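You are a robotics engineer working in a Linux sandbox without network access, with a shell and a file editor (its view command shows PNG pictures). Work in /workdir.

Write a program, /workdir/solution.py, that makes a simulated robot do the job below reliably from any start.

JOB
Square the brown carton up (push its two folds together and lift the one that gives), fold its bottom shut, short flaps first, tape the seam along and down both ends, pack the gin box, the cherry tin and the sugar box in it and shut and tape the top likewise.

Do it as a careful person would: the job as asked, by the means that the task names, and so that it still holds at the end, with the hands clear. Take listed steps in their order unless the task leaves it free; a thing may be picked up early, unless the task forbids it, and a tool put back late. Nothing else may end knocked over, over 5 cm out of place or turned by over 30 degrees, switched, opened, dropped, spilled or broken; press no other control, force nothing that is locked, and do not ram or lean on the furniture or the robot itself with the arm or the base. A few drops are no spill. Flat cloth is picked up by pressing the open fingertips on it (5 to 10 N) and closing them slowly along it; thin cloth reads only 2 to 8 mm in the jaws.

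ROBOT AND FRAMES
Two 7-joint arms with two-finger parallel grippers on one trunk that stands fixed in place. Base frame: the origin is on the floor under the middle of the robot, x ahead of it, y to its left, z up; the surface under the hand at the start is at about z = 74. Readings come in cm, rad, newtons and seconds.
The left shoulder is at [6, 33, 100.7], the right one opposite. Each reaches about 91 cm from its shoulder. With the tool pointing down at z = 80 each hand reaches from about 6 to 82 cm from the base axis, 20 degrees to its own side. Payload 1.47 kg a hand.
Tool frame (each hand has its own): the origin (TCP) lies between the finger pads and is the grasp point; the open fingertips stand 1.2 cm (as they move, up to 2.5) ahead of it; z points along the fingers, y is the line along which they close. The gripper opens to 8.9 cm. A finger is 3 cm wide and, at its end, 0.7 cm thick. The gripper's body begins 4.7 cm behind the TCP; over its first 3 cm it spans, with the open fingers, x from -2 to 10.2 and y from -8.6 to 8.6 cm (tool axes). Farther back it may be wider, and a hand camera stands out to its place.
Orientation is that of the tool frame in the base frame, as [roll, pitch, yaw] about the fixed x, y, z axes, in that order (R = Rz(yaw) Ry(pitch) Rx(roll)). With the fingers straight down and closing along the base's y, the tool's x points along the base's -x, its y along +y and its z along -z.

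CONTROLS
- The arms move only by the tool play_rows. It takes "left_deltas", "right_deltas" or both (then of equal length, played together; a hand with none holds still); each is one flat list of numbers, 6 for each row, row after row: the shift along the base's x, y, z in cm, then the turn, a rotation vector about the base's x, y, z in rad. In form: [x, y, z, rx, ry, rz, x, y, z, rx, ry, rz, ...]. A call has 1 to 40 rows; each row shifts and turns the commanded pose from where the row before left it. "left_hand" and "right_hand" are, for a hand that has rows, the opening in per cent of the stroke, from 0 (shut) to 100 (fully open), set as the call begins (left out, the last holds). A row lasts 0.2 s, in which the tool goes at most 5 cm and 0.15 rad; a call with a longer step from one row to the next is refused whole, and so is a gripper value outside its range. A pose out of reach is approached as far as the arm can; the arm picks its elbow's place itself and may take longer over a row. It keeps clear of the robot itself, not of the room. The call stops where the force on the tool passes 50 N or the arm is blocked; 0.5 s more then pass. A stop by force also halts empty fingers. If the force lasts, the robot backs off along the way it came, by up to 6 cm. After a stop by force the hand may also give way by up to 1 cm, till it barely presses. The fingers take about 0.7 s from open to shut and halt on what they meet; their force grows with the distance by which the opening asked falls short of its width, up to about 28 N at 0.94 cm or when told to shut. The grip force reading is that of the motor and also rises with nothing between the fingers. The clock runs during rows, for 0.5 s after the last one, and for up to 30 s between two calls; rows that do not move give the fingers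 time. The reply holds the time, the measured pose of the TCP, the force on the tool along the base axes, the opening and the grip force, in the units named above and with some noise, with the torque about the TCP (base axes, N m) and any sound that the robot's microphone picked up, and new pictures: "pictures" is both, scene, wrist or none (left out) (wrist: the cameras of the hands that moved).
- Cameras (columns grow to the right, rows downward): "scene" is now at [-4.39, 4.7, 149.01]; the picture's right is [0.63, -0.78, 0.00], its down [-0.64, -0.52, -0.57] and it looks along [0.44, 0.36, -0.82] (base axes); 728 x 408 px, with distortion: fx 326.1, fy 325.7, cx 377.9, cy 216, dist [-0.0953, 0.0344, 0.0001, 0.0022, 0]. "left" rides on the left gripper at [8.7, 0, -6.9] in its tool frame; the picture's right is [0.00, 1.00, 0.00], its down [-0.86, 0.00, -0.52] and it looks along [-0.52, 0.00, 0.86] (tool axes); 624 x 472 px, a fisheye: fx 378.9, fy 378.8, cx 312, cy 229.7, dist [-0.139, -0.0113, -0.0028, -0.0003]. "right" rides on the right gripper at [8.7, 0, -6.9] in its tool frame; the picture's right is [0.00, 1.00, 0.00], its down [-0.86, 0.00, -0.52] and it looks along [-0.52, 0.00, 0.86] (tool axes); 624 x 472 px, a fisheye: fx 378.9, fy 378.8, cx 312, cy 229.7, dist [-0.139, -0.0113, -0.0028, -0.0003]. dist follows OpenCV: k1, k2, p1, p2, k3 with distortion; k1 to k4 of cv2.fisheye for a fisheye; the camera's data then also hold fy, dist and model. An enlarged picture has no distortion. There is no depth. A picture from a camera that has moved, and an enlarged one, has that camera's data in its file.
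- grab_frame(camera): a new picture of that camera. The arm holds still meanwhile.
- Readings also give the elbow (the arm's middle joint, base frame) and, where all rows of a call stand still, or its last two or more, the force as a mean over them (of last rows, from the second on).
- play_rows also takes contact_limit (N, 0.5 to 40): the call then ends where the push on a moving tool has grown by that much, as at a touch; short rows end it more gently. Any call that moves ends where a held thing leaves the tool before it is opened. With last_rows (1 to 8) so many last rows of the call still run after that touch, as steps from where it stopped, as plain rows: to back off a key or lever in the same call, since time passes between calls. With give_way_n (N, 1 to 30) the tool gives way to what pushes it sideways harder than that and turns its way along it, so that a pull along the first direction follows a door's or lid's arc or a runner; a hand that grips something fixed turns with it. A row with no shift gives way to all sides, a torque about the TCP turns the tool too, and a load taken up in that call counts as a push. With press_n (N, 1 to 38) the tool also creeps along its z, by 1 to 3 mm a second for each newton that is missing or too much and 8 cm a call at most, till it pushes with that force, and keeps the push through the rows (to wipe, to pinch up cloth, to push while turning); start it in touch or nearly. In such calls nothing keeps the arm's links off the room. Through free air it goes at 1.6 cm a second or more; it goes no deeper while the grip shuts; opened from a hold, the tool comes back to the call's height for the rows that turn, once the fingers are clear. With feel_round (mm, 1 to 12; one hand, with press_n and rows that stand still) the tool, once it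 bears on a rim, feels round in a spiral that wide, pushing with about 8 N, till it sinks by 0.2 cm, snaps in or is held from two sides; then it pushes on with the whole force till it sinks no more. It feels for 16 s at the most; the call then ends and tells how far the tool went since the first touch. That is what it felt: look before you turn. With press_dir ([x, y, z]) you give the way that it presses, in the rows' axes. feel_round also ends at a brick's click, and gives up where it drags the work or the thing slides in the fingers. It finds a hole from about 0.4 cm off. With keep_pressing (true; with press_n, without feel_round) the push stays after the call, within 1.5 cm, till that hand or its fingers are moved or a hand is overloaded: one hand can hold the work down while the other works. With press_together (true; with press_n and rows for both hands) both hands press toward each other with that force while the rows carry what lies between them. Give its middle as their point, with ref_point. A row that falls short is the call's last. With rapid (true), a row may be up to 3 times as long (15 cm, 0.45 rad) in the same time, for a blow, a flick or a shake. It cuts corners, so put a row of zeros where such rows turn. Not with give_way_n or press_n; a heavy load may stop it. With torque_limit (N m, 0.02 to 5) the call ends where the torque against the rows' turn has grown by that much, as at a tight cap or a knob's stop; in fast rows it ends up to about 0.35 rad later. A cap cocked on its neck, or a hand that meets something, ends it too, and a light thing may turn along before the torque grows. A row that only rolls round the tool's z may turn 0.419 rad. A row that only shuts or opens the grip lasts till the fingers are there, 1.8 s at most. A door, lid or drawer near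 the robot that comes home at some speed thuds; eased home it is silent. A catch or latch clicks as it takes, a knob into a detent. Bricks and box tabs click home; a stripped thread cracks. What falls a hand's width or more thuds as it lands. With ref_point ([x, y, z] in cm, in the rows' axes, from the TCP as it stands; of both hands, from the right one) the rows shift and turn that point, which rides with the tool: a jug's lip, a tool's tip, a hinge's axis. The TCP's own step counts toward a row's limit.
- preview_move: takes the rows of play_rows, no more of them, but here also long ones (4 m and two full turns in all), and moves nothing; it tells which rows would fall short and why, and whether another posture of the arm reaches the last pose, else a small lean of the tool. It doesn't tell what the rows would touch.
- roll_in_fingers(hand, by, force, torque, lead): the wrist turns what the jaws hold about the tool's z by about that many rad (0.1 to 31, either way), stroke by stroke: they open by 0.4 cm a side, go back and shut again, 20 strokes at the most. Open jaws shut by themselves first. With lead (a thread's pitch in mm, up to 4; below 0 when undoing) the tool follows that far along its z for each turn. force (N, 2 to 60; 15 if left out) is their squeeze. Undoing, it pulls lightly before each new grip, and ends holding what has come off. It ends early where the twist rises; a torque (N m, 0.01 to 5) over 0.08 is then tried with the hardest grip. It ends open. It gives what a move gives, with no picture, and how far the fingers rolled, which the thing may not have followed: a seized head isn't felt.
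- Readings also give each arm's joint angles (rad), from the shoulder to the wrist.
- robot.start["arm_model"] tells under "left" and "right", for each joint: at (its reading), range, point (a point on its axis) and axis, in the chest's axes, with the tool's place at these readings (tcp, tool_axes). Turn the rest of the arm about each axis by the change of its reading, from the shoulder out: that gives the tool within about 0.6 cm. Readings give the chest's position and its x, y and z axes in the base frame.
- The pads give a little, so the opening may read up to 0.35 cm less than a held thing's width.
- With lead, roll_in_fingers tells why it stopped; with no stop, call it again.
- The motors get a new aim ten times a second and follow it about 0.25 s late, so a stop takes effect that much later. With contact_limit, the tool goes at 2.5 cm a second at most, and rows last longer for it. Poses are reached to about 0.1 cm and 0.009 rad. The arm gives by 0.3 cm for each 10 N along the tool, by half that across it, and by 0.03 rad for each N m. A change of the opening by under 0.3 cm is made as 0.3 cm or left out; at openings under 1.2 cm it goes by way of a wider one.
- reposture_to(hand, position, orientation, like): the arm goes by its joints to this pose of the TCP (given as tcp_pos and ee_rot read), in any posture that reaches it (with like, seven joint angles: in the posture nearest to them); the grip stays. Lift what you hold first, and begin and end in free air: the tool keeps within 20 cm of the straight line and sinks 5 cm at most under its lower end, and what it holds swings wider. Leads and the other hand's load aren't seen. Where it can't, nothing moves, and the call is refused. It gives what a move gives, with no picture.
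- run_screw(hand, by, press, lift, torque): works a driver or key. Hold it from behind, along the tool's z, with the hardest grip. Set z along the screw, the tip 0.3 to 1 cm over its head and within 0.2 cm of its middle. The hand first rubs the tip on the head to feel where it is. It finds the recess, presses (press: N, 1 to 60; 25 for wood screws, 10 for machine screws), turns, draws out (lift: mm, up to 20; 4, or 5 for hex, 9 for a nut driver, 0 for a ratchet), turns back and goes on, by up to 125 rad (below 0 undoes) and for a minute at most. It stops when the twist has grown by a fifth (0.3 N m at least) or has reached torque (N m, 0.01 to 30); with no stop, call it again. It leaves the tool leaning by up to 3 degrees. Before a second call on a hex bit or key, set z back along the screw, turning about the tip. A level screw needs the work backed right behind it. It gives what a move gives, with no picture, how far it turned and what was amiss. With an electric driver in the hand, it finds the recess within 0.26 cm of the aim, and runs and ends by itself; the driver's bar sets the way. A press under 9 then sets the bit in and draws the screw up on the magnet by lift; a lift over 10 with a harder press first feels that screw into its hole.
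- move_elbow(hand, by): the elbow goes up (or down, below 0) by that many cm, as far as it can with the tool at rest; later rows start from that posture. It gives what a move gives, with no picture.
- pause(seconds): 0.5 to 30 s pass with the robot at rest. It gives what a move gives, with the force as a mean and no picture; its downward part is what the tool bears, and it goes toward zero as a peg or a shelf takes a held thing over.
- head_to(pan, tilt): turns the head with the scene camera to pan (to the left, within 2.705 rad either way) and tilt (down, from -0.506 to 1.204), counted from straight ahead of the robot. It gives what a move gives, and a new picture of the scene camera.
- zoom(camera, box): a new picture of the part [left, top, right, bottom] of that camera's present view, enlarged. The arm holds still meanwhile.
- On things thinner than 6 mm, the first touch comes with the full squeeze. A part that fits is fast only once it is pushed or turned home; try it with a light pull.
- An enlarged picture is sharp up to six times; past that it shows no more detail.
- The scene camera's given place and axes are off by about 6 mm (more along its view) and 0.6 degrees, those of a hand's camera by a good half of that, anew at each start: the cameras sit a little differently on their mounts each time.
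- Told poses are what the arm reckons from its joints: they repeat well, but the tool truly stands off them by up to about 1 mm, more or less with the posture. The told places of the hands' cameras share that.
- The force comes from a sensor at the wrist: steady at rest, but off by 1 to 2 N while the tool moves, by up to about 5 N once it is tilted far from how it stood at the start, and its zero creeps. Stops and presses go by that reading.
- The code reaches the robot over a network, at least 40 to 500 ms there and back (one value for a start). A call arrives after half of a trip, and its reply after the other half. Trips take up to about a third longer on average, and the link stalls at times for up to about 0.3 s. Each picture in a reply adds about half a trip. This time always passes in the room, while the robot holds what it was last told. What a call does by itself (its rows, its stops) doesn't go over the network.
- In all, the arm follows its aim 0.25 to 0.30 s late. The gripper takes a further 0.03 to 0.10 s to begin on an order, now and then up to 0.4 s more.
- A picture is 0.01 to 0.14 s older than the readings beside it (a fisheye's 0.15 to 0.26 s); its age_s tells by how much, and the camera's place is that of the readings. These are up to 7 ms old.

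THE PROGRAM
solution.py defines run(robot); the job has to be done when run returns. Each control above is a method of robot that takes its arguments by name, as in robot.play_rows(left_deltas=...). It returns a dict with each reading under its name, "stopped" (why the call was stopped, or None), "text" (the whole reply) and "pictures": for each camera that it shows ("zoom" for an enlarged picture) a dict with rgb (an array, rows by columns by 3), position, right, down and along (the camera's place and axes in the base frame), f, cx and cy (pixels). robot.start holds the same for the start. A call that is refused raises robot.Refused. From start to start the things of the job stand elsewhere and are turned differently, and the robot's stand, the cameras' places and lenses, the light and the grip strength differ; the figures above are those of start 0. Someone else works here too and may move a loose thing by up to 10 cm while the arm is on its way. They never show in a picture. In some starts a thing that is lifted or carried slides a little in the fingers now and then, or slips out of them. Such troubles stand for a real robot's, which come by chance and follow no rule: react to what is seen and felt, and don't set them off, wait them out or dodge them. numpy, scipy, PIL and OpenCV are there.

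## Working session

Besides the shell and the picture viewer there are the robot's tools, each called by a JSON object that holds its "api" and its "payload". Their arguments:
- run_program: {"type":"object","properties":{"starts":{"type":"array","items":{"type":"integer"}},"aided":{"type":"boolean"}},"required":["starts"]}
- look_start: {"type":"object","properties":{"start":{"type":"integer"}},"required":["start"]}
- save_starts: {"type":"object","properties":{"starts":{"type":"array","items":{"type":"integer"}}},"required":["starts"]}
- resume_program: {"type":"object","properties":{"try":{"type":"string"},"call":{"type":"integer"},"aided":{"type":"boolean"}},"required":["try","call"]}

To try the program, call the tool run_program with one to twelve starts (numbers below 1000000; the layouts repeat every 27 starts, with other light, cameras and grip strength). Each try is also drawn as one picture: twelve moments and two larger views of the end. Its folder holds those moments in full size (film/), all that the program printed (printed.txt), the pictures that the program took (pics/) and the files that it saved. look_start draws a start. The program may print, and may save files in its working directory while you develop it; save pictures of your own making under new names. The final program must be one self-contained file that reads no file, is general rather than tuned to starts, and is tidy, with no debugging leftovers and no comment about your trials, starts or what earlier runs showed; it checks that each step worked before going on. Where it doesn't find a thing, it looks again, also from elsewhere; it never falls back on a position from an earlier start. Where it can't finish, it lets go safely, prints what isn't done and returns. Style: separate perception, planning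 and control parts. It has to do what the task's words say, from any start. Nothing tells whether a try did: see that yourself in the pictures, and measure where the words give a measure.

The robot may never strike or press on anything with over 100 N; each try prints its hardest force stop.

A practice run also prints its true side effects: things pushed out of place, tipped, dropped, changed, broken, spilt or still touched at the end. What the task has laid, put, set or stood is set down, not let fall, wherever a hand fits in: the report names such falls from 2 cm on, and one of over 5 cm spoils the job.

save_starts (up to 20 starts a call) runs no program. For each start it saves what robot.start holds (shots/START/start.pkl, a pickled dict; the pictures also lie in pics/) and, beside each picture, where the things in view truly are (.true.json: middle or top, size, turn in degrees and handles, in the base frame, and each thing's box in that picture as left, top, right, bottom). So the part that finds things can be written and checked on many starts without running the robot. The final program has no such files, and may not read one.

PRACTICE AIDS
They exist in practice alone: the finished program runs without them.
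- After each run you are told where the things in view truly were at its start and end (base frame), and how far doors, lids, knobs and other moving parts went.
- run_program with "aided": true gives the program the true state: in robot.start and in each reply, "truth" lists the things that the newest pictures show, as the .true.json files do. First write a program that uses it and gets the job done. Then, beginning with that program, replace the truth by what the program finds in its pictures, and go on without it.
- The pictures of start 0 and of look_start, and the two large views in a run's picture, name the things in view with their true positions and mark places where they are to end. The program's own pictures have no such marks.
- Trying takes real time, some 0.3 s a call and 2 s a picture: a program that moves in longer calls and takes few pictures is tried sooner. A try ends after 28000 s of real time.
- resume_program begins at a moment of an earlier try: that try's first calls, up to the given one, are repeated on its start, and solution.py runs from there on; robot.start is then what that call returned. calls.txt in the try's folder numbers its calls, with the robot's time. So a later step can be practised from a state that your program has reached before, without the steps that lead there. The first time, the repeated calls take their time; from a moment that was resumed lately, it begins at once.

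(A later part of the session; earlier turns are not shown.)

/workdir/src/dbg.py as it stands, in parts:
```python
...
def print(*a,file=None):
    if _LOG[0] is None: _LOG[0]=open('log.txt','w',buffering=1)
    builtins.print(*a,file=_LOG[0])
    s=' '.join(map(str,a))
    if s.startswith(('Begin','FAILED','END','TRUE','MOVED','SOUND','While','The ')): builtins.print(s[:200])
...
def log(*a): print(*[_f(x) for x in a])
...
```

{"api": "run_program", "payload": {"starts": [17,18,20,21,22,23,24,26], "aided": true}}

```text
start 17: the program ran to its end; ended at 1186 s after 718 calls; force stops 0; side effects: none; picture: runs/058_start17/film.png
truly, at the start (base frame, cm): brown carton middle [50.8, 13.4, 74.2], turned -75.0 degrees; gin box middle [72.8, 44.0, 75.7], turned -76.0 degrees; brown carton inside top [46.5, 12.3, 82.3], turned -75.0 degrees; cherry tin middle [44.6, 40.4, 76.0], turned 12.0 degrees; sugar box middle [44.5, 32.6, 75.7], turned -3.0 degrees; brown carton back bottom flap middle [46.1, -4.4, 75.1], turned to 0.0 degrees (shut 90.0, open 0.0); brown carton front bottom flap middle [41.9, 11.0, 74.2], turned to 0.0 degrees (shut 90.0, open 0.0); brown carton back wall middle [54.9, -2.0, 75.1], turned to 178.0 degrees (shut 90.0, open 0.0); brown carton left bottom flap middle [41.3, 15.0, 74.8], turned to 0.0 degrees (shut 90.0, open 0.0); brown carton left wall middle [49.7, 17.3, 74.8], turned to 2.0 degrees (shut 90.0, open 0.0); brown carton back top flap middle [63.8, 0.4, 75.1], turned to 0.0 degrees (shut 90.0, open 0.0); brown carton front top flap middle [59.6, 15.8, 74.2], turned to 0.0 degrees (shut 90.0, open 0.0); brown carton left top flap middle [58.2, 19.6, 74.8], turned to 0.0 degrees (shut 90.0, open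 0.0); red tape gun middle [58.6, -20.3, 76.9], turned 3.0 degrees
truly, at the end (base frame, cm): brown carton middle [51.9, 14.1, 79.2], turned 6.0 degrees; gin box middle [51.8, 5.3, 76.4], turned 139.0 degrees; brown carton inside top [52.6, 6.0, 74.8], turned 6.0 degrees; cherry tin middle [45.1, 2.6, 76.7], turned 123.0 degrees; sugar box middle [58.8, 9.5, 76.5], turned -130.0 degrees
truly, parts that move: brown carton back bottom flap turns from 90 (shut) to 0 (open) degrees: 0 at the start, 0 to 90.3 on the way, 90 at the end; brown carton front bottom flap turns from 90 (shut) to 0 (open) degrees: 0 at the start, -0.2 to 90.3 on the way, 90 at the end; brown carton back wall turns from 90 (shut) to 0 (open) degrees: 178 at the start, 45 to 178 on the way, 91 at the end; brown carton left bottom flap turns from 90 (shut) to 0 (open) degrees: 0 at the start, 0 to 151.6 on the way, 89.7 at the end; brown carton left wall turns from 90 (shut) to 0 (open) degrees: 2 at the start, 2 to 135 on the way, 89 at the end; brown carton back top flap turns from 90 (shut) to 0 (open) degrees: 0 at the start, -0.6 to 90.3 on the way, 89.7 at the end; brown carton front top flap turns from 90 (shut) to 0 (open) degrees: 0 at the start, 0 to 90.3 on the way, 90.1 at the end; brown carton left top flap turns from 90 (shut) to 0 (open) degrees: 0 at the start, 0 to 123.4 on the way, 89.8 at the end
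Beginning a step anew: the tape was not cut.
Beginning a step anew: the strip is not all there.
END after 20 park call 718 real 2390

start 18: the program ran to its end; ended at 721 s after 456 calls; force stops 0; side effects: none; picture: runs/058_start18/film.png
truly, at the start (base frame, cm): brown carton middle [37.8, 24.4, 74.2], turned -92.0 degrees; gin box middle [58.6, 54.4, 75.7], turned 1.0 degrees; brown carton inside top [33.4, 24.6, 82.3], turned -92.0 degrees; cherry tin middle [39.1, 51.5, 76.0], turned -19.0 degrees; sugar box middle [28.7, 46.4, 75.7], turned 6.0 degrees; brown carton left bottom flap middle [29.3, 28.8, 74.8], turned to 0.0 degrees (shut 90.0, open 0.0); brown carton left wall middle [38.0, 28.4, 74.8], turned to 2.0 degrees (shut 90.0, open 0.0); brown carton left top flap middle [46.7, 28.0, 74.8], turned to 0.0 degrees (shut 90.0, open 0.0); brown carton front bottom flap middle [28.7, 24.8, 74.2], turned to 0.0 degrees (shut 90.0, open 0.0); brown carton back wall middle [37.2, 8.4, 75.1], turned to 178.0 degrees (shut 90.0, open 0.0); brown carton back top flap middle [46.3, 8.0, 75.1], turned to 0.0 degrees (shut 90.0, open 0.0); brown carton back bottom flap middle [28.0, 8.8, 75.1], turned to 0.0 degrees (shut 90.0, open 0.0); brown carton front top flap middle [46.9, 24.0, 74.2], turned to 0.0 degrees (shut 90.0, open 0.0); red tape gun middle [47.4, -10.4, 76.9], turned -19.0 degrees; leaflet middle [75.3, 16.8, 87.3], turned -89.0 degrees
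truly, at the end (base frame, cm): brown carton middle [44.9, 8.8, 79.2], turned 179.0 degrees; gin box middle [58.6, 54.4, 75.7], turned 1.0 degrees; brown carton inside top [45.1, 16.9, 74.8], turned 179.0 degrees; cherry tin middle [39.1, 51.5, 76.0], turned -19.0 degrees; sugar box middle [28.7, 46.4, 75.7], turned 6.0 degrees; brown carton right top flap middle [32.7, 17.2, 88.0], turned to 0.5 degrees (shut 90.0, open 0.0); brown carton back top flap middle [44.7, 25.1, 88.4], turned to 0.2 degrees (shut 90.0, open 0.0); brown carton right wall middle [32.6, 17.3, 79.2], turned to 87.7 degrees (shut 90.0, open 0.0); brown carton front top flap middle [44.9, 8.8, 88.4], turned to 0.5 degrees (shut 90.0, open 0.0); brown carton back wall middle [44.7, 25.1, 79.2], turned to 92.3 degrees (shut 90.0, open 0.0)
truly, parts that move: brown carton left bottom flap turns from 90 (shut) to 0 (open) degrees: 0 at the start, 0 to 153.7 on the way, 89.9 at the end; brown carton left wall turns from 90 (shut) to 0 (open) degrees: 2 at the start, 2 to 135 on the way, 87.7 at the end; brown carton left top flap turns from 90 (shut) to 0 (open) degrees: 0 at the start, 0 to 0 on the way, 0 at the end; brown carton front bottom flap turns from 90 (shut) to 0 (open) degrees: 0 at the start, -1.5 to 90.3 on the way, 90.2 at the end; brown carton back wall turns from 90 (shut) to 0 (open) degrees: 178 at the start, 45 to 178 on the way, 92.3 at the end; brown carton back top flap turns from 90 (shut) to 0 (open) degrees: 0 at the start, -0.7 to 0.6 on the way, 0.2 at the end; brown carton back bottom flap turns from 90 (shut) to 0 (open) degrees: 0 at the start, -1.5 to 90.3 on the way, 90.1 at the end; brown carton front top flap turns from 90 (shut) to 0 (open) degrees: 0 at the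 start, 0 to 0.8 on the way, 0.5 at the end
The posture was refused right [ 0.62  0.78 -0.42  1.19  0.92  1.92  1.97] [ 2.2   0.19 -1.34  2.59  0.44 -0.56  1.76]
Beginning a step anew: the gin box could not be got at.
Beginning a step anew: the gin box could not be got at.
Beginning a step anew: the gin box could not be got at.
Beginning a step anew: the gin box could not be got at.
FAILED in 10 pack gin box
END after 10 pack gin box call 456 real 1424

start 20: the program ran to its end; ended at 886 s after 458 calls; force stops 0; side effects: none; picture: runs/058_start20/film.png
truly, at the start (base frame, cm): brown carton middle [56.8, 16.0, 74.2], turned -90.0 degrees; gin box middle [68.8, 40.5, 75.7], turned -85.0 degrees; brown carton inside top [52.3, 16.0, 82.3], turned -90.0 degrees; cherry tin middle [59.5, 36.7, 76.0], turned -126.0 degrees; sugar box middle [41.7, 36.4, 75.7], turned 83.0 degrees; brown carton back wall middle [56.8, 0.0, 75.1], turned to 178.0 degrees (shut 90.0, open 0.0); brown carton back bottom flap middle [47.7, 0.0, 75.1], turned to 0.0 degrees (shut 90.0, open 0.0); brown carton back top flap middle [65.9, 0.0, 75.1], turned to 0.0 degrees (shut 90.0, open 0.0); red tape gun middle [61.7, -21.8, 76.9], turned -2.0 degrees; brown carton front bottom flap middle [47.7, 16.0, 74.2], turned to 0.0 degrees (shut 90.0, open 0.0); brown carton left wall middle [56.8, 20.0, 74.8], turned to 2.0 degrees (shut 90.0, open 0.0); brown carton left bottom flap middle [48.1, 20.0, 74.8], turned to 0.0 degrees (shut 90.0, open 0.0); brown carton front top flap middle [65.9, 16.0, 74.2], turned to 0.0 degrees (shut 90.0, open 0.0); brown carton left top flap middle [65.5, 20.0, 74.8], turned to 0.0 degrees (shut 90.0, open 0.0)
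truly, at the end (base frame, cm): brown carton middle [49.7, 13.9, 79.2], turned 1.0 degrees; gin box middle [49.4, 4.6, 76.4], turned 136.0 degrees; brown carton inside top [49.9, 5.7, 74.8], turned 1.0 degrees; cherry tin middle [42.5, 2.8, 76.7], turned -17.0 degrees; sugar box middle [56.8, 8.6, 76.5], turned 46.0 degrees
truly, parts that move: brown carton back wall turns from 90 (shut) to 0 (open) degrees: 178 at the start, 45 to 178 on the way, 91.1 at the end; brown carton back bottom flap turns from 90 (shut) to 0 (open) degrees: 0 at the start, 0 to 90.3 on the way, 90 at the end; brown carton back top flap turns from 90 (shut) to 0 (open) degrees: 0 at the start, -0.7 to 90.3 on the way, 90.1 at the end; brown carton front bottom flap turns from 90 (shut) to 0 (open) degrees: 0 at the start, -0.2 to 90.3 on the way, 90 at the end; brown carton left wall turns from 90 (shut) to 0 (open) degrees: 2 at the start, 2 to 135 on the way, 88.9 at the end; brown carton left bottom flap turns from 90 (shut) to 0 (open) degrees: 0 at the start, 0 to 151.1 on the way, 89.7 at the end; brown carton front top flap turns from 90 (shut) to 0 (open) degrees: 0 at the start, 0 to 90.3 on the way, 90.2 at the end; brown carton left top flap turns from 90 (shut) to 0 (open) degrees: 0 at the start, 0 to 124.3 on the way, 90 at the end
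END after 20 park call 458 real 1694

start 21: the program ran to its end; ended at 790 s after 456 calls; force stops 0; side effects: none; picture: runs/058_start21/film.png
truly, at the start (base frame, cm): brown carton middle [40.7, 19.7, 74.2], turned -98.0 degrees; gin box middle [62.6, 33.8, 75.7], turned -96.0 degrees; brown carton inside top [36.3, 20.3, 82.3], turned -98.0 degrees; cherry tin middle [50.6, 44.9, 76.0], turned -48.0 degrees; sugar box middle [39.5, 46.9, 75.7], turned -95.0 degrees; brown carton back top flap middle [47.6, 2.7, 75.1], turned to 0.0 degrees (shut 90.0, open 0.0); brown carton back wall middle [38.6, 3.9, 75.1], turned to 178.0 degrees (shut 90.0, open 0.0); red tape gun middle [52.9, -17.4, 76.9], turned 14.0 degrees; brown carton back bottom flap middle [29.5, 5.1, 75.1], turned to 0.0 degrees (shut 90.0, open 0.0); brown carton left wall middle [41.2, 23.7, 74.8], turned to 2.0 degrees (shut 90.0, open 0.0); brown carton front top flap middle [49.8, 18.5, 74.2], turned to 0.0 degrees (shut 90.0, open 0.0); brown carton left bottom flap middle [32.6, 24.9, 74.8], turned to 0.0 degrees (shut 90.0, open 0.0); brown carton left top flap middle [49.9, 22.5, 74.8], turned to 0.0 degrees (shut 90.0, open 0.0); brown carton front bottom flap middle [31.7, 20.9, 74.2], turned to 0.0 degrees (shut 90.0, open 0.0); leaflet middle [79.8, 17.4, 87.3], turned -87.0 degrees
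truly, at the end (base frame, cm): brown carton middle [49.7, 13.9, 79.2], turned 2.0 degrees; gin box middle [48.9, 5.0, 76.4], turned 136.0 degrees; brown carton inside top [50.0, 5.7, 74.8], turned 2.0 degrees; cherry tin middle [42.3, 2.9, 76.7], turned 61.0 degrees; sugar box middle [56.2, 8.7, 76.5], turned -133.0 degrees
truly, parts that move: brown carton back top flap turns from 90 (shut) to 0 (open) degrees: 0 at the start, -0.1 to 90.3 on the way, 90 at the end; brown carton back wall turns from 90 (shut) to 0 (open) degrees: 178 at the start, 45 to 178 on the way, 91 at the end; brown carton back bottom flap turns from 90 (shut) to 0 (open) degrees: 0 at the start, 0 to 90.3 on the way, 90 at the end; brown carton left wall turns from 90 (shut) to 0 (open) degrees: 2 at the start, 2 to 135 on the way, 89 at the end; brown carton front top flap turns from 90 (shut) to 0 (open) degrees: 0 at the start, 0 to 90.3 on the way, 90.2 at the end; brown carton left bottom flap turns from 90 (shut) to 0 (open) degrees: 0 at the start, 0 to 149.4 on the way, 89.7 at the end; brown carton left top flap turns from 90 (shut) to 0 (open) degrees: 0 at the start, 0 to 124.6 on the way, 90 at the end; brown carton front bottom flap turns from 90 (shut) to 0 (open) degrees: 0 at the start, -0.1 to 90.3 on the way, 90 at the end
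MOVED gin box (62.6 33.9 84.8) (62.9 34.9 85.2) 0.87
MOVED gin box (62.9 34.9 85.2) (62.6 33.9 84.6) 0.98
END after 20 park call 456 real 1637

start 22: the program ran to its end; ended at 869 s after 477 calls; force stops 0; side effects: none; picture: runs/058_start22/film.png
truly, at the start (base frame, cm): gin box middle [81.8, 39.1, 75.7], turned 148.0 degrees; brown carton inside top [60.3, 8.8, 82.3], turned -113.0 degrees; cherry tin middle [69.3, 29.3, 76.0], turned -41.0 degrees; sugar box middle [57.8, 37.4, 75.7], turned 75.0 degrees; brown carton back bottom flap middle [49.9, -4.2, 75.1], turned to 0.0 degrees (shut 90.0, open 0.0); brown carton right bottom flap middle [48.7, -8.1, 74.5], turned to -0.0 degrees (shut 90.0, open 0.0); brown carton back wall middle [58.3, -7.7, 75.1], turned to 178.0 degrees (shut 90.0, open 0.0); brown carton front bottom flap middle [56.0, 10.5, 74.2], turned to 0.0 degrees (shut 90.0, open 0.0); brown carton left bottom flap middle [57.9, 14.1, 74.8], turned to 0.0 degrees (shut 90.0, open 0.0); brown carton back top flap middle [66.8, -11.2, 75.1], turned to 0.0 degrees (shut 90.0, open 0.0); brown carton left wall middle [66.0, 10.8, 74.8], turned to 2.0 degrees (shut 90.0, open 0.0); brown carton front top flap middle [72.9, 3.6, 74.2], turned to 0.0 degrees (shut 90.0, open 0.0); brown carton left top flap middle [74.1, 7.4, 74.8], turned to 0.0 degrees (shut 90.0, open 0.0); red tape gun middle [72.5, -25.6, 76.9], turned 15.0 degrees
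truly, at the end (base frame, cm): brown carton middle [54.0, 12.0, 79.2], turned -3.0 degrees; gin box middle [52.8, 3.6, 76.4], turned -51.0 degrees; brown carton inside top [53.6, 3.8, 74.8], turned -3.0 degrees; cherry tin middle [45.7, 1.8, 76.7], turned 61.0 degrees; sugar box middle [60.3, 6.1, 76.5], turned 42.0 degrees
truly, parts that move: brown carton back bottom flap turns from 90 (shut) to 0 (open) degrees: 0 at the start, 0 to 90.3 on the way, 90 at the end; brown carton right bottom flap turns from 90 (shut) to 0 (open) degrees: -0 at the start, -0 to 150 on the way, 89.7 at the end; brown carton back wall turns from 90 (shut) to 0 (open) degrees: 178 at the start, 45 to 178 on the way, 91.1 at the end; brown carton front bottom flap turns from 90 (shut) to 0 (open) degrees: 0 at the start, -0.1 to 90.3 on the way, 90 at the end; brown carton left bottom flap turns from 90 (shut) to 0 (open) degrees: 0 at the start, 0 to 147.3 on the way, 89.7 at the end; brown carton back top flap turns from 90 (shut) to 0 (open) degrees: 0 at the start, -0.3 to 90.3 on the way, 90.1 at the end; brown carton left wall turns from 90 (shut) to 0 (open) degrees: 2 at the start, 2 to 135 on the way, 88.9 at the end; brown carton front top flap turns from 90 (shut) to 0 (open) degrees: 0 at the start, -2.3 to 90.3 on the way, 90.3 at the end
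END after 20 park call 477 real 1705

start 23: the program ran to its end; ended at 579 s after 358 calls; force stops 0; side effects: kit taper is still touched; picture: runs/058_start23/film.png
truly, at the start (base frame, cm): brown carton middle [52.1, 14.8, 74.2], turned -72.0 degrees; gin box middle [68.7, 44.6, 75.7], turned 0.0 degrees; brown carton inside top [47.9, 13.5, 82.3], turned -72.0 degrees; cherry tin middle [61.0, 33.6, 76.0], turned -21.0 degrees; sugar box middle [46.9, 39.0, 75.7], turned -117.0 degrees; brown carton back bottom flap middle [48.2, -3.2, 75.1], turned to 0.0 degrees (shut 90.0, open 0.0); brown carton back wall middle [56.9, -0.4, 75.1], turned to 178.0 degrees (shut 90.0, open 0.0); brown carton front bottom flap middle [43.4, 12.1, 74.2], turned to 0.0 degrees (shut 90.0, open 0.0); brown carton left bottom flap middle [42.6, 16.0, 74.8], turned to 0.0 degrees (shut 90.0, open 0.0); brown carton left wall middle [50.9, 18.6, 74.8], turned to 2.0 degrees (shut 90.0, open 0.0); brown carton back top flap middle [65.6, 2.3, 75.1], turned to 0.0 degrees (shut 90.0, open 0.0); brown carton front top flap middle [60.8, 17.6, 74.2], turned to 0.0 degrees (shut 90.0, open 0.0); brown carton left top flap middle [59.2, 21.3, 74.8], turned to 0.0 degrees (shut 90.0, open 0.0); red tape gun middle [65.0, -20.9, 76.9], turned -6.0 degrees
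truly, at the end (base frame, cm): brown carton middle [53.7, -1.9, 87.1], turned 8.0 degrees; gin box middle [68.7, 44.6, 75.7], turned 0.0 degrees; brown carton inside top [52.5, 6.2, 91.6], turned 8.0 degrees; cherry tin middle [61.0, 33.6, 76.0], turned -21.0 degrees; sugar box middle [46.9, 39.0, 75.7], turned -117.0 degrees; red tape gun middle [65.9, -21.1, 98.6], turned -5.0 degrees; brown carton front bottom flap middle [53.1, 2.2, 92.2], turned to 90.1 degrees (shut 90.0, open 0.0); brown carton front top flap middle [53.6, -1.8, 78.0], turned to 1.3 degrees (shut 90.0, open 0.0); brown carton right bottom flap middle [60.8, 7.5, 91.8], turned to 89.9 degrees (shut 90.0, open 0.0); brown carton left bottom flap middle [44.8, 5.0, 91.8], turned to 89.9 degrees (shut 90.0, open 0.0); brown carton right wall middle [64.9, 8.0, 87.1], turned to 88.0 degrees (shut 90.0, open 0.0); bar caddy middle [67.4, -46.5, 76.9], turned -90.0 degrees; brown carton back bottom flap middle [52.5, 10.4, 92.2], turned to 90.2 degrees (shut 90.0, open 0.0); brown carton left wall middle [40.7, 4.6, 87.1], turned to 88.0 degrees (shut 90.0, open 0.0); brown carton right top flap middle [64.9, 7.9, 78.4], turned to -0.0 degrees (shut 90.0, open 0.0); brown carton left top flap middle [40.7, 4.6, 78.4], turned to 0.0 degrees (shut 90.0, open 0.0)
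truly, parts that move: brown carton back bottom flap turns from 90 (shut) to 0 (open) degrees: 0 at the start, 0 to 90.3 on the way, 90.2 at the end; brown carton back wall turns from 90 (shut) to 0 (open) degrees: 178 at the start, 45 to 178 on the way, 92 at the end; brown carton front bottom flap turns from 90 (shut) to 0 (open) degrees: 0 at the start, 0 to 90.3 on the way, 90.1 at the end; brown carton left bottom flap turns from 90 (shut) to 0 (open) degrees: 0 at the start, 0 to 150.6 on the way, 89.9 at the end; brown carton left wall turns from 90 (shut) to 0 (open) degrees: 2 at the start, 2 to 135 on the way, 88 at the end; brown carton back top flap turns from 90 (shut) to 0 (open) degrees: 0 at the start, -3.1 to 2.1 on the way, -1.5 at the end; brown carton front top flap turns from 90 (shut) to 0 (open) degrees: 0 at the start, 0 to 2.9 on the way, 1.3 at the end; brown carton left top flap turns from 90 (shut) to 0 (open) degrees: 0 at the start, 0 to 0 on the way, 0 at the end
Beginning a step anew: the tape was not cut.
The gun has to swing [ 0.12 -0.05  0.02  2.32 -1.03  0.19  1.18]
Beginning a step anew: the right arm has no posture for its next move.
The gun has to swing [ 0.14 -0.05  0.01  2.32 -1.    0.19  1.16]
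Beginning a step anew: the right arm has no posture for its next move.
The gun has to swing [ 0.11 -0.05  0.04  2.32 -1.    0.19  1.16]
Beginning a step anew: the right arm has no posture for its next move.
The gun has to swing [ 0.14 -0.04  0.01  2.31 -1.    0.2   1.16]
FAILED in 6 tape
END after 6 tape call 358 real 1190

start 24: the program ran to its end; ended at 1544 s after 860 calls; force stops 0; side effects: none; picture: runs/058_start24/film.png
truly, at the start (base frame, cm): gin box middle [71.2, 32.2, 75.7], turned 87.0 degrees; brown carton inside top [44.8, 17.3, 82.3], turned -94.0 degrees; cherry tin middle [53.3, 45.3, 76.0], turned -71.0 degrees; sugar box middle [42.8, 37.3, 75.7], turned 25.0 degrees; brown carton back wall middle [48.1, 1.0, 75.1], turned to 178.0 degrees (shut 90.0, open 0.0); brown carton back bottom flap middle [39.0, 1.7, 75.1], turned to 0.0 degrees (shut 90.0, open 0.0); brown carton back top flap middle [57.2, 0.3, 75.1], turned to 0.0 degrees (shut 90.0, open 0.0); brown carton front bottom flap middle [40.1, 17.6, 74.2], turned to 0.0 degrees (shut 90.0, open 0.0); brown carton left wall middle [49.5, 21.0, 74.8], turned to 2.0 degrees (shut 90.0, open 0.0); brown carton front top flap middle [58.3, 16.3, 74.2], turned to 0.0 degrees (shut 90.0, open 0.0); brown carton left bottom flap middle [40.8, 21.6, 74.8], turned to 0.0 degrees (shut 90.0, open 0.0); brown carton left top flap middle [58.2, 20.3, 74.8], turned to 0.0 degrees (shut 90.0, open 0.0); red tape gun middle [58.4, -21.5, 76.9], turned -11.0 degrees
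truly, at the end (base frame, cm): brown carton middle [53.9, 14.4, 79.2], turned 9.0 degrees; gin box middle [54.2, 5.6, 76.4], turned -37.0 degrees; cherry tin middle [47.9, 2.6, 76.7], turned 44.0 degrees; sugar box middle [61.2, 10.0, 76.5], turned -126.0 degrees; red tape gun middle [57.6, -28.9, 78.6], turned -8.0 degrees; brown carton back wall middle [56.8, -1.7, 79.2], turned to 91.1 degrees (shut 90.0, open 0.0); brown carton back top flap middle [56.1, 2.3, 84.4], turned to 89.3 degrees (shut 90.0, open 0.0); brown carton left top flap middle [47.3, 5.1, 83.9], turned to 89.8 degrees (shut 90.0, open 0.0); bar caddy middle [62.4, -46.5, 76.9], turned -90.0 degrees; brown carton right top flap middle [63.4, 7.6, 83.9], turned to 89.8 degrees (shut 90.0, open 0.0); brown carton left wall middle [43.3, 4.3, 79.2], turned to 88.9 degrees (shut 90.0, open 0.0); brown carton back bottom flap middle [56.1, 2.3, 74.2], turned to 90.0 degrees (shut 90.0, open 0.0); brown carton front top flap middle [54.5, 10.3, 84.3], turned to 90.1 degrees (shut 90.0, open 0.0); brown carton left bottom flap middle [47.3, 5.1, 74.5], turned to 89.7 degrees (shut 90.0, open 0.0); brown carton right wall middle [67.4, 8.3, 79.2], turned to 88.9 degrees (shut 90.0, open 0.0); brown carton right bottom flap middle [63.4, 7.6, 74.5], turned to 89.7 degrees (shut 90.0, open 0.0)
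truly, parts that move: brown carton back wall turns from 90 (shut) to 0 (open) degrees: 178 at the start, 45 to 178 on the way, 91.1 at the end; brown carton back bottom flap turns from 90 (shut) to 0 (open) degrees: 0 at the start, 0 to 90.3 on the way, 90 at the end; brown carton back top flap turns from 90 (shut) to 0 (open) degrees: 0 at the start, -1.1 to 90.3 on the way, 89.3 at the end; brown carton front bottom flap turns from 90 (shut) to 0 (open) degrees: 0 at the start, -0.2 to 90.3 on the way, 90 at the end; brown carton left wall turns from 90 (shut) to 0 (open) degrees: 2 at the start, 2 to 135 on the way, 88.9 at the end; brown carton front top flap turns from 90 (shut) to 0 (open) degrees: 0 at the start, 0 to 90.3 on the way, 90.1 at the end; brown carton left bottom flap turns from 90 (shut) to 0 (open) degrees: 0 at the start, 0 to 150.5 on the way, 89.7 at the end; brown carton left top flap turns from 90 (shut) to 0 (open) degrees: 0 at the start, 0 to 123.4 on the way, 89.8 at the end
Beginning a step anew: a move did not get to its end: stopped in row 8 (right hand): the held thing left the tool; the commanded pose is now the measured one.
Beginning a step anew: a move did not get to its end: stopped in row 10 (right hand): the held thing left the tool; the commanded pose is now the measured one.
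Beginning a step anew: the tape was not cut.
Beginning a step anew: the strip is not all there.
Beginning a step anew: the tape was not cut.
The posture was refused right [ 2.59 -0.72 -1.88  2.4   1.19 -1.13 -0.91] [-0.04 -0.94  0.01  2.18  0.01  1.9  -0.29]
The gun has to swing [ 0.64  0.04 -0.06  2.13  2.13 -0.59 -1.63]
Beginning a step anew: the right arm has no posture for its next move.
The gun has to swing [ 0.6   0.07 -0.02  2.12  2.12 -0.62 -1.59]
Beginning a step anew: the right arm has no posture for its next move.
SOUND 859 heard: thud
FAILED in 18 tape
END after 18 tape call 860 real 3029

start 26: the program ran to its end; ended at 1424 s after 712 calls; force stops 0; side effects: none; picture: runs/058_start26/film.png
truly, at the start (base frame, cm): gin box middle [71.9, 44.2, 75.7], turned 48.0 degrees; brown carton inside top [50.5, 20.4, 82.3], turned -101.0 degrees; cherry tin middle [60.6, 45.9, 76.0], turned 19.0 degrees; sugar box middle [43.3, 44.1, 75.7], turned -117.0 degrees; brown carton back bottom flap middle [42.9, 5.6, 75.1], turned to 0.0 degrees (shut 90.0, open 0.0); brown carton back wall middle [51.8, 3.9, 75.1], turned to 178.0 degrees (shut 90.0, open 0.0); brown carton front bottom flap middle [45.9, 21.3, 74.2], turned to 0.0 degrees (shut 90.0, open 0.0); brown carton back top flap middle [60.8, 2.1, 75.1], turned to 0.0 degrees (shut 90.0, open 0.0); brown carton left bottom flap middle [47.1, 25.2, 74.8], turned to 0.0 degrees (shut 90.0, open 0.0); brown carton left wall middle [55.7, 23.5, 74.8], turned to 2.0 degrees (shut 90.0, open 0.0); brown carton front top flap middle [63.9, 17.8, 74.2], turned to 0.0 degrees (shut 90.0, open 0.0); brown carton left top flap middle [64.2, 21.8, 74.8], turned to 0.0 degrees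 (shut 90.0, open 0.0); red tape gun middle [56.7, -21.8, 76.9], turned -2.0 degrees
truly, at the end (base frame, cm): brown carton middle [52.4, 14.4, 79.2], turned 6.0 degrees; gin box middle [52.4, 5.7, 76.4], turned -41.0 degrees; brown carton inside top [53.2, 6.3, 74.8], turned 6.0 degrees; cherry tin middle [45.7, 3.2, 76.7], turned 131.0 degrees; sugar box middle [59.6, 9.8, 76.5], turned -130.0 degrees; red tape gun middle [55.7, -27.0, 76.9], turned 8.0 degrees; brown carton back wall middle [54.4, -1.9, 79.2], turned to 91.1 degrees (shut 90.0, open 0.0); brown carton back bottom flap middle [53.9, 2.2, 74.2], turned to 90.0 degrees (shut 90.0, open 0.0); bar caddy middle [62.4, -46.5, 76.9], turned -90.0 degrees; brown carton back top flap middle [53.9, 2.2, 84.4], turned to 89.2 degrees (shut 90.0, open 0.0); brown carton left bottom flap middle [45.3, 5.5, 74.5], turned to 89.7 degrees (shut 90.0, open 0.0); brown carton left wall middle [41.2, 5.0, 79.2], turned to 88.9 degrees (shut 90.0, open 0.0); brown carton left top flap middle [45.3, 5.5, 83.9], turned to 89.8 degrees (shut 90.0, open 0.0); brown carton right bottom flap middle [61.4, 7.1, 74.5], turned to 89.7 degrees (shut 90.0, open 0.0); brown carton right top flap middle [61.4, 7.1, 83.9], turned to 89.8 degrees (shut 90.0, open 0.0); brown carton front bottom flap middle [52.8, 10.3, 74.2], turned to 90.0 degrees (shut 90.0, open 0.0)
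truly, parts that move: brown carton back bottom flap turns from 90 (shut) to 0 (open) degrees: 0 at the start, 0 to 90.3 on the way, 90 at the end; brown carton back wall turns from 90 (shut) to 0 (open) degrees: 178 at the start, 45 to 178 on the way, 91.1 at the end; brown carton front bottom flap turns from 90 (shut) to 0 (open) degrees: 0 at the start, -0.2 to 90.3 on the way, 90 at the end; brown carton back top flap turns from 90 (shut) to 0 (open) degrees: 0 at the start, -0.3 to 90.3 on the way, 89.2 at the end; brown carton left bottom flap turns from 90 (shut) to 0 (open) degrees: 0 at the start, 0 to 151.3 on the way, 89.7 at the end; brown carton left wall turns from 90 (shut) to 0 (open) degrees: 2 at the start, 2 to 135 on the way, 88.9 at the end; brown carton front top flap turns from 90 (shut) to 0 (open) degrees: 0 at the start, -0.8 to 90.3 on the way, 90.1 at the end; brown carton left top flap turns from 90 (shut) to 0 (open) degrees: 0 at the start, 0 to 124.6 on the way, 89.8 at the end
Beginning a step anew: the strip is not all there.
Beginning a step anew: the strip is not all there.
Beginning a step anew: the tape gun has slid in the fingers.
The posture was refused left [ 0.67 -0.06  0.05  2.38 -0.39  0.64  1.13] [-0.27 -0.95  0.13  2.18  0.11  1.91 -0.43]
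SOUND 685 heard: thud
Beginning a step anew: a move did not get to its end: stopped in row 6 (right hand): the held thing left the tool; the commanded pose is now the measured one.
FAILED in 18 tape
END after 18 tape call 712 real 2635
```

```bash
cd /workdir; cat > dev/rolls2.py <<'E'
import sys,re,numpy as np
for p in sys.argv[1:]:
    T=[];cur=None
    for l in open(p+'/log.txt'):
        if l.startswith('=='): step=l.split()[1]
        if l.startswith('weights'): cur=dict(r=[],c=[],h=[],s=step,e=''); T.append(cur)
        if l.startswith('  slip h') and cur: cur['h'].append(l[8:].strip().replace('about ',''))
        m=re.match(r'  roll \[(.*?)\] (\d+) F \[(.*?)\] err \[(.*?)\](.*)',l)
        if m: cur['r'].append((np.array(m[1].split(),float),int(m[2]),np.array(m[3].split(),float),np.array(m[4].split(),float),m[5]))
        if l.startswith('tape contrast'): cur['c'].append(round(np.mean(np.array(l.split('[')[1].strip()[:-1].split(),float)>.08),1))
        if l.startswith('Beginning') and cur and not cur['e']: cur['e']=l[22:50].strip()
    for t in T:
        if not t['r']: continue
        o=[];last=None
        for r in t['r']:
            k=(tuple(r[0]),r[1])
            if k!=last: o.append(['',''])
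            last=k; o[-1][0]+='r'*('rip' in r[4] and 'r' not in o[-1][0])+'S'*('snap' in r[4]); o[-1][1]+='.'; o[-1].append('%.0f/%.0f'%(r[2][0],r[2][2]))
        print(p[5:].replace('start',''),t['s'],list(map(float,t['c'])),t['e'],'|',' '.join(('%s>'%x[2] if len(x)>3 else '')+x[-1]+x[0]+('*%d'%len(x[1]) if len(x[1])>3 else '') for x in o).replace('-0/','0/').replace('/-0','/0'),'err',t['r'][-1][3][[0,2]])
E
python3 dev/rolls2.py runs/058_*
```

```text
058_17 6 [1.0, 1.0]  | 3/0>4/0 4/0 4/0r 4/3r 3/2>3/4 2/6 1/7>1/8r 1/9r 0/7r 0/4>-1/6r 0/6r 0/5r 0/0 0/0>-3/2*8 -5/4 -4/0>-4/0r -4/0r -4/0 -5/1r -3/0 -5/1S err [-0.05  0.18]
058_17 18 [] the tape was not cut. | 4/0>4/0r 4/0r 4/0r 3/4>5/3r 3/4r 4/3>2/5 1/8r 0/8r 1/7r 1/4>0/6r 0/3>-1/7r 0/6r -3/4 -3/5 -4/6>-4/5*8 -8/11>-9/8*8 -13/18>-10/9*8 -14/19>-14/18*8 -17/25>-16/24*8 -3/0 -3/0 -3/0 -3/0 -4/0 -3/0 -3/0 -4/0 -5/1 err [1.8 1.8]
058_17 18 [1.0, 0.0] the strip is not all there. | 4/0r 4/0r 5/0r 3/4>5/2r 3/4r 5/2>2/5 1/8r 1/8r 0/8r -1/8r 0/5r 0/4>-1/7r -5/6 -4/7>-3/6 -3/6>-3/4*8 -8/12>-8/7*8 -14/18>-13/14*8 -15/22>-12/19*8 -2/0>-3/0*8 -2/0 -2/0 -2/0 -3/0 -4/2S err [1.8 1.8]
058_17 18 [1.0, 1.0]  | 3/0>4/0r 4/0r 4/0r 3/3r 3/3>3/3 1/7 1/8r 1/8r 1/7r 0/4>0/6r -1/4>-1/6r -1/6r 0/0 0/0>-3/1r*8 -5/2 -4/0 -5/1r -5/1 -5/1r -4/0 -5/0S err [-0.23 -0.27]
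058_18 6 [1.0, 1.0] the gin box could not be go | 3/0>4/0 4/-1>4/0r 4/-1r 3/2>4/2r 3/4 0/6 1/8r 1/8r 0/6r 1/6r 0/5>0/5r 1/7r -2/3 -3/4 -4/5>-4/4*8 -7/9>-8/8*8 -4/0>-5/1r -4/1r -5/1r -2/0 -5/1S err [0.41 0.6 ]
058_20 6 [1.0, 1.0]  | 4/0 5/-1r 4/0r 3/1>5/1r 3/5 1/6 1/8r 1/8r 0/5r 0/5r 0/7r -1/6r -2/2 0/0>-4/4*7 -4/4>-5/5*8 -7/8>-9/8*8 -4/0>-5/0r -5/0r -5/0r -3/0 -6/0S err [0.89 0.26]
058_20 18 [1.0, 1.0]  | 5/0r 4/0r 5/0r 3/3>3/3r 3/3>3/4 0/7 1/8r 1/8r 0/7r 0/7r 0/6r 0/6r 0/0 0/0>-3/1r*8 -4/1 -5/0 -5/0r -4/0 -4/0r -4/0 -5/1S err [ 0.13 -0.1 ]
058_21 6 [1.0, 1.0]  | 4/0>4/0 4/0r 5/0r 4/2r 3/3 1/7 1/8r 1/8r 0/7r 0/7r 0/6r 0/4>-1/7r -2/1 0/0>-4/2r*8 -4/0>-4/0*8 -5/0 -5/0r -5/0 -5/0r -4/0 -6/1S err [ 0.28 -0.2 ]
058_21 18 [1.0, 1.0]  | 4/0>4/0 4/0>4/0r 4/0r 3/4r 3/2>3/3 1/7 1/8r 1/8r 1/7r -1/7r 0/6r 0/6r -1/2 0/0>-4/4*7 -4/1>-4/0r*6 -5/0 -5/0r -5/0 -4/0r -4/0 -6/1S err [-0.12 -0.15]
058_22 6 [1.0, 1.0]  | 4/0 4/0r 4/0r 4/3r 3/3 0/7 2/8r 1/8r 1/7r 1/6r -1/5r -1/5r -4/4 -3/0>-3/3r*4 -4/4>-4/4 -4/0>-5/1r -4/0>-4/0r -5/0 -5/0r -4/0 -5/0S err [0.25 0.12]
058_22 18 [1.0, 1.0]  | 6/0r 6/-1r 4/-1r 3/2>4/3r 3/4 0/6 1/7r 1/7r 1/7r 0/6r -1/5r 0/6r 0/0 -1/0>-4/2r*8 -6/4 -4/0>-5/0r -5/0r -6/0 -5/0r -4/-1 -6/1S err [ 0.44 -0.12]
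058_23 6 [] the tape was not cut. | 3/0>4/0 4/0r 4/0r 4/2r 3/5 0/6 1/6>1/8r 1/8r 1/6r 0/6r 0/4>0/6r 0/6r -2/2 -2/1>-2/1r*8 -4/2 -7/7>-8/8*8 -12/15>-7/7*8 -11/16>-9/13*8 -12/22>-13/22*8 -12/24 -12/26 -11/26 -11/27 -11/29 -9/17 -2/0r -1/0 -3/2 err [1.8 1.8]
058_24 6 [] the tape was not cut. | 4/0 4/0 4/0 5/0>4/3r 4/1>3/5 1/4>1/6*4 2/8r 2/8r 1/7r 0/6r 0/3>0/6r 0/5r 0/8 -2/8>-3/6 -3/6>-3/5*8 -7/9>-2/5*8 -8/14>-1/10r*8 -2/15>-1/14*8 -1/14>-1/14r*8 -1/15 -2/16 -2/16 -2/17 -2/19r 1/9 -1/12 -2/16 -2/19 err [1.8 1.8]
058_24 6 [1.0, 1.0]  | 4/0>4/0 4/0r 4/0r 4/3r 4/4 0/6 1/8r 1/8r 1/7r 1/7r 1/5r 1/5r -3/4 -3/4 -4/5>-4/4*8 -8/10>-8/8*8 -4/0>-5/0r -5/0r -5/0r -3/0 -5/1S err [0.73 0.62]
058_24 18 [1.0, 0.5] the strip is not all there. | 3/1>4/0r 4/0r 4/0r 3/3r 3/2>3/4 0/5>0/7*4 1/7r 1/7r 1/6r 0/6r 0/4>-1/7r 0/4>0/6r -2/2 -2/2>-3/4 -5/6>-4/4*8 -9/11>-9/8*8 -14/20>-10/8*8 -15/20>-13/18*8 -16/25>-15/25*8 -1/2r -1/0 -2/0 -2/0 -2/0S err [1.8 1.8]
058_24 18 [] the tape was not cut. | 4/0>4/0r 4/0r 4/0r 3/3r 3/3>3/3 2/7 1/8r 1/8r 1/7r 1/7r 0/5r -1/6r -1/2 -1/2>-3/5*6 -5/6>-4/6*8 -9/11>-9/8*8 -15/20>-10/9*8 -14/19>-13/18*8 -14/23>-14/22*8 0/0 -1/0 0/0 0/0 -1/0 -1/0 -2/0 -2/-1 -3/0 err [1.8 1.8]
058_26 6 [1.0, 1.0]  | 4/-1 4/0r 4/0r 4/2r 3/4 1/6 1/8r 1/7r 1/6r 1/6r 0/5r 0/6r -3/3 -1/0>-4/2r*5 -4/0>-4/0*5 -4/0>-5/1 -5/0r -5/1 -4/0>-5/1r -3/0 -4/0S err [ 0.43 -0.3 ]
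058_26 18 [1.0, 0.0] the strip is not all there. | 4/0>4/0r 4/0r 4/0>5/0r 3/4>5/2r 3/3>4/3r 5/3>2/5 1/8r 1/8r 0/7r -1/7r 0/6r 0/5r -2/4 -2/5>-4/5*7 -4/6>-4/4*8 -9/12>-8/8*8 -15/20>-12/11*8 -15/21>-16/21*8 -20/29>-19/28*8 -2/0 -2/-1 -2/0 -2/0 -2/0 -3/0 -3/-1 -4/1 -4/0S err [1.8 1.8]
058_26 18 [1.0, 0.0] the strip is not all there. | 4/0>4/0r 4/0r 4/0r 3/4>4/3r 3/5r 4/3>2/7 0/9r 1/9r 1/8r 0/6r 0/3>0/6r 0/6r -3/5 -2/6>-2/4 -4/6>-4/4*8 -9/12>-8/7*8 -11/17>-13/14*8 -15/21>-13/20*8 -17/28>-17/28*8 -15/28 -1/0 -1/0 -2/0 -1/0 -1/0 -2/0 -2/-1S err [1.8 1.8]
```

```bash
cd /workdir; awk '/^== 18/{f=1} f' runs/058_26/log.txt 2>/dev/null | head -1; awk '/^== 18/{f=1} f' runs/058_start26/log.txt | grep -v '^ *File\|^    ' | cut -c1-150 | sed -n 2,42p; grep -h 'slip h\|^seat' runs/058_start26/log.txt runs/058_start17/log.txt| cut -c1-100 | head -40
```

```text
carton (49.8 5.9 2.2) -> (49.9 5.7 1.5) q0.93 h0.00 k1.00 
sight tape gun (47.5 -22.9 -2.1) (47.5 -22.9 -2.2) 0.94 0.05
weights [-0.1 -0.4 -6.3] [-0.1 -0.3 -5.5] [ 0.85  0.28 -0.81  1.57  1.01  1.35  1.34]
  slip h [ 0.09 -0.04 -0.02] about v -0.9 about w 0.0
choose [5.44]
carton (49.9 5.7 1.5) -> (50.2 5.9 1.9) q0.97 h0.39 k0.99 err 0.38 0.09 z79.2 yaw 0.5
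held t 836.2 | l [39.54, 5.4, 87.22] F[-0.7, 2.1, 11.2] w4.05 | r [60.76, -8.42, 111.26] F[0.0, -0.3, -5.2] w2.2
  #  bB=90 bT=90 bW=91 fB=90 fT=90 lB=90 lT=90 lW=89 rB=90 rT=90 | ([49.5, 14.0, 79.2], 1.0, 90)
seat [-0.78  0.06  0.47] [ 0.15 -0.13 -0.22]
  roll [62.25  6.05 79.76] 7 F [3.7 0.3 0.4] err [0. 0. 0.] heard: rip
  roll [62.25  6.05 79.76] 7 F [4.3 0.2 0.1] err [-0.12 -0.    0.  ]
  roll [62.25  6.05 81.56] 7 F [4.2 0.5 0.2] err [-0.15 -0.    0.  ] heard: rip
  roll [62.25  6.05 83.66] 7 F [3.7 0.3 0.5] err [-0.19 -0.01  0.  ] heard: rip
  roll [62.25  6.05 83.66] 7 F [ 4.8  0.4 -0.2] err [-0.31 -0.01  0.  ]
  roll [62.1   6.04 84.26] 8 F [ 2.8  -0.1   4.12] err [-0.27 -0.01  0.  ] heard: rip
  roll [62.1   6.04 84.26] 8 F [3.3  0.1  5.32] err [-0.19 -0.01 -0.23]
  roll [62.1   6.04 84.26] 8 F [4.8  0.2  2.12] err [ 0.01  0.   -0.45] heard: rip
  roll [62.    6.04 84.41] 10 F [3.1  0.31 3.06] err [ 0.07  0.   -0.41] heard: rip
  roll [62.    6.04 84.41] 10 F [3.5  0.71 3.46] err [ 0.04  0.   -0.46]
  roll [61.65  6.03 84.56] 12 F [4.6  0.51 2.61] err [ 0.03  0.   -0.48]
  roll [61.65  6.03 84.56] 12 F [1.6  0.31 4.91] err [-0.05 -0.   -0.05]
  roll [61.65  6.03 84.56] 12 F [1.5  0.41 5.21] err [-0.05 -0.   -0.08]
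  roll [59.37  5.97 84.56] 12 F [1.2  0.31 8.31] err [-0.05 -0.   -0.11] heard: rip
  roll [56.37  5.89 84.56] 12 F [1.2  0.11 8.11] err [-0.05 -0.   -0.1 ] heard: rip
aside t 885.6 | l [48.36, 12.6, 86.85] F[-3.9, 2.3, 10.7] w0.0 | r [55.39, 6.37, 105.12] F[1.0, -0.2, 2.4] w2.2
  #  bB=90 bT=90 fB=90 fT=90 lB=90 lT=90 lW=89 rB=90 rT=90 rW=89 | ([49.4, 14.0, 79.2], 1.0, 90)
  slip h [ 0.1  -0.07 -0.16] about v -0.0 about w 0.6
  roll [52.87  5.8  84.56] 20 F [0.2  0.53 7.07] err [-0.05 -0.   -0.09] heard: rip
  roll [47.87  5.67 84.56] 32 F [-0.6  -0.04  7.41] err [-0.05 -0.   -0.05] heard: rip
  roll [42.87  5.54 84.56] 44 F [ 0.   -0.11  6.21] err [-0.05 -0.    0.06] heard: rip, rip
  roll [38.49  5.42 84.56] 50 F [0.1 0.5 5.4] err [-0.05 -0.    0.12] heard: rip
  roll [37.34  5.39 83.96] 50 F [-2.   0.2  4.5] err [-0.05 -0.    0.11]
  roll [37.39  5.4  83.81] 50 F [-2.1  0.2  4.8] err [-0.05 -0.    0.11]
  roll [37.39  5.4  83.81] 50 F [-2.1  0.2  4.6] err [-0.1  -0.    0.17]
  roll [37.39  5.4  83.81] 50 F [-0.4 -0.1  1.2] err [-0.14 -0.    0.21]
  roll [37.39  5.4  83.81] 50 F [-2.   0.5  3.3] err [-0.08 -0.    0.15]
  roll [37.39  5.4  83.81] 50 F [-2.2  0.4  3.5] err [-0.06 -0.    0.13]
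  roll [37.39  5.4  83.81] 50 F [-2.4  0.4  3.5] err [-0.05 -0.    0.11]
  roll [37.39  5.4  83.81] 50 F [-3.5 -0.2  5.2] err [-0.03 -0.    0.1 ]
  roll [37.44  5.4  83.76] 50 F [-4.5 -0.3  6.1] err [-0.05 -0.    0.12]
  roll [37.44  5.4  83.76] 50 F [-3.4  0.   4.6] err [-0.02 -0.    0.21]
  slip h [ 0.11 -0.02 -0.09] about v -0.3 about w 0.5
seat [-0.7   0.05  0.44] [-0.32 -0.05  0.14]
  slip h [ 0.09 -0.1  -0.13] about v -0.3 about w 0.8
  slip h [ 0.1   0.07 -0.04] about v -0.8 about w -0.8
  slip h [ 0.01  0.07 -0.19] about v -0.7 about w -0.3
  slip h [ 0.09 -0.04 -0.02] about v -0.9 about w 0.0
seat [-0.78  0.06  0.47] [ 0.15 -0.13 -0.22]
  slip h [ 0.1  -0.07 -0.16] about v -0.0 about w 0.6
  slip h [-0.34 -0.14 -0.87] about v 6.3 about w 1.1
  slip h [-0.48 -0.01 -1.22] about v 8.1 about w -0.5
  slip h [ 0.23  0.01 -0.05] about v -0.7 about w -0.1
seat [-0.7   0.1   0.43] [-0.13 -0.13  0.01]
  slip h [ 0.2   0.02 -0.29] about v 1.1 about w 0.1
  slip h [-0.28 -0.13 -0.72] about v 5.1 about w 1.1
  slip h [-0.34  0.01 -0.87] about v 6.2 about w -0.0
  slip h [ 0.17  0.12 -0.41] about v -3.9 about w -0.7
seat [-0.79 -0.07  0.48] [ 0.23  0.16 -1.29]
  slip h [ 0.01  0.03 -0.09] about v -0.6 about w -0.2
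seat [-0.37 -0.15 -0.05] [-0.12 -0.07  0.06]
  slip h [ 0.06 -0.1  -0.12] about v -0.4 about w 0.7
  slip h [ 0.1   0.1  -0.16] about v -0.2 about w -1.1
  slip h [ 0.13  0.09 -0.13] about v -1.5 about w -0.1
  slip h [ 0.1   0.05 -0.08] about v -0.5 about w -0.4
seat [-0.26 -0.1  -0.12] [-0.23 -0.01  0.11]
  slip h [ 0.05 -0.06 -0.17] about v 0.2 about w 0.7
  slip h [-0.53 -0.04 -1.18] about v 7.7 about w 0.8
  slip h [-0.4   0.01 -0.72] about v 3.1 about w 0.1
  slip h [ 0.12  0.02 -0.08] about v -1.1 about w -0.4
seat [ 0.01  0.01 -0.36] [-0.41 -0.02  0.35]
  slip h [ 0.08 -0.07 -0.2 ] about v 0.2 about w 0.8
  slip h [-0.6   0.13 -1.46] about v 10.3 about w -0.7
  slip h [-0.45  0.02 -0.99] about v 6.2 about w 0.1
  slip h [ 0.02  0.06 -0.14] about v -0.6 about w -0.1
seat [-0.41 -0.07 -0.04] [ 0.   -0.11  0.09]
  slip h [ 0.09  0.01 -0.21] about v 0.5 about w 0.3
  slip h [ 0.13  0.12 -0.14] about v -0.7 about w -1.1
  slip h [ 0.09  0.08 -0.14] about v -0.6 about w -0.6
```

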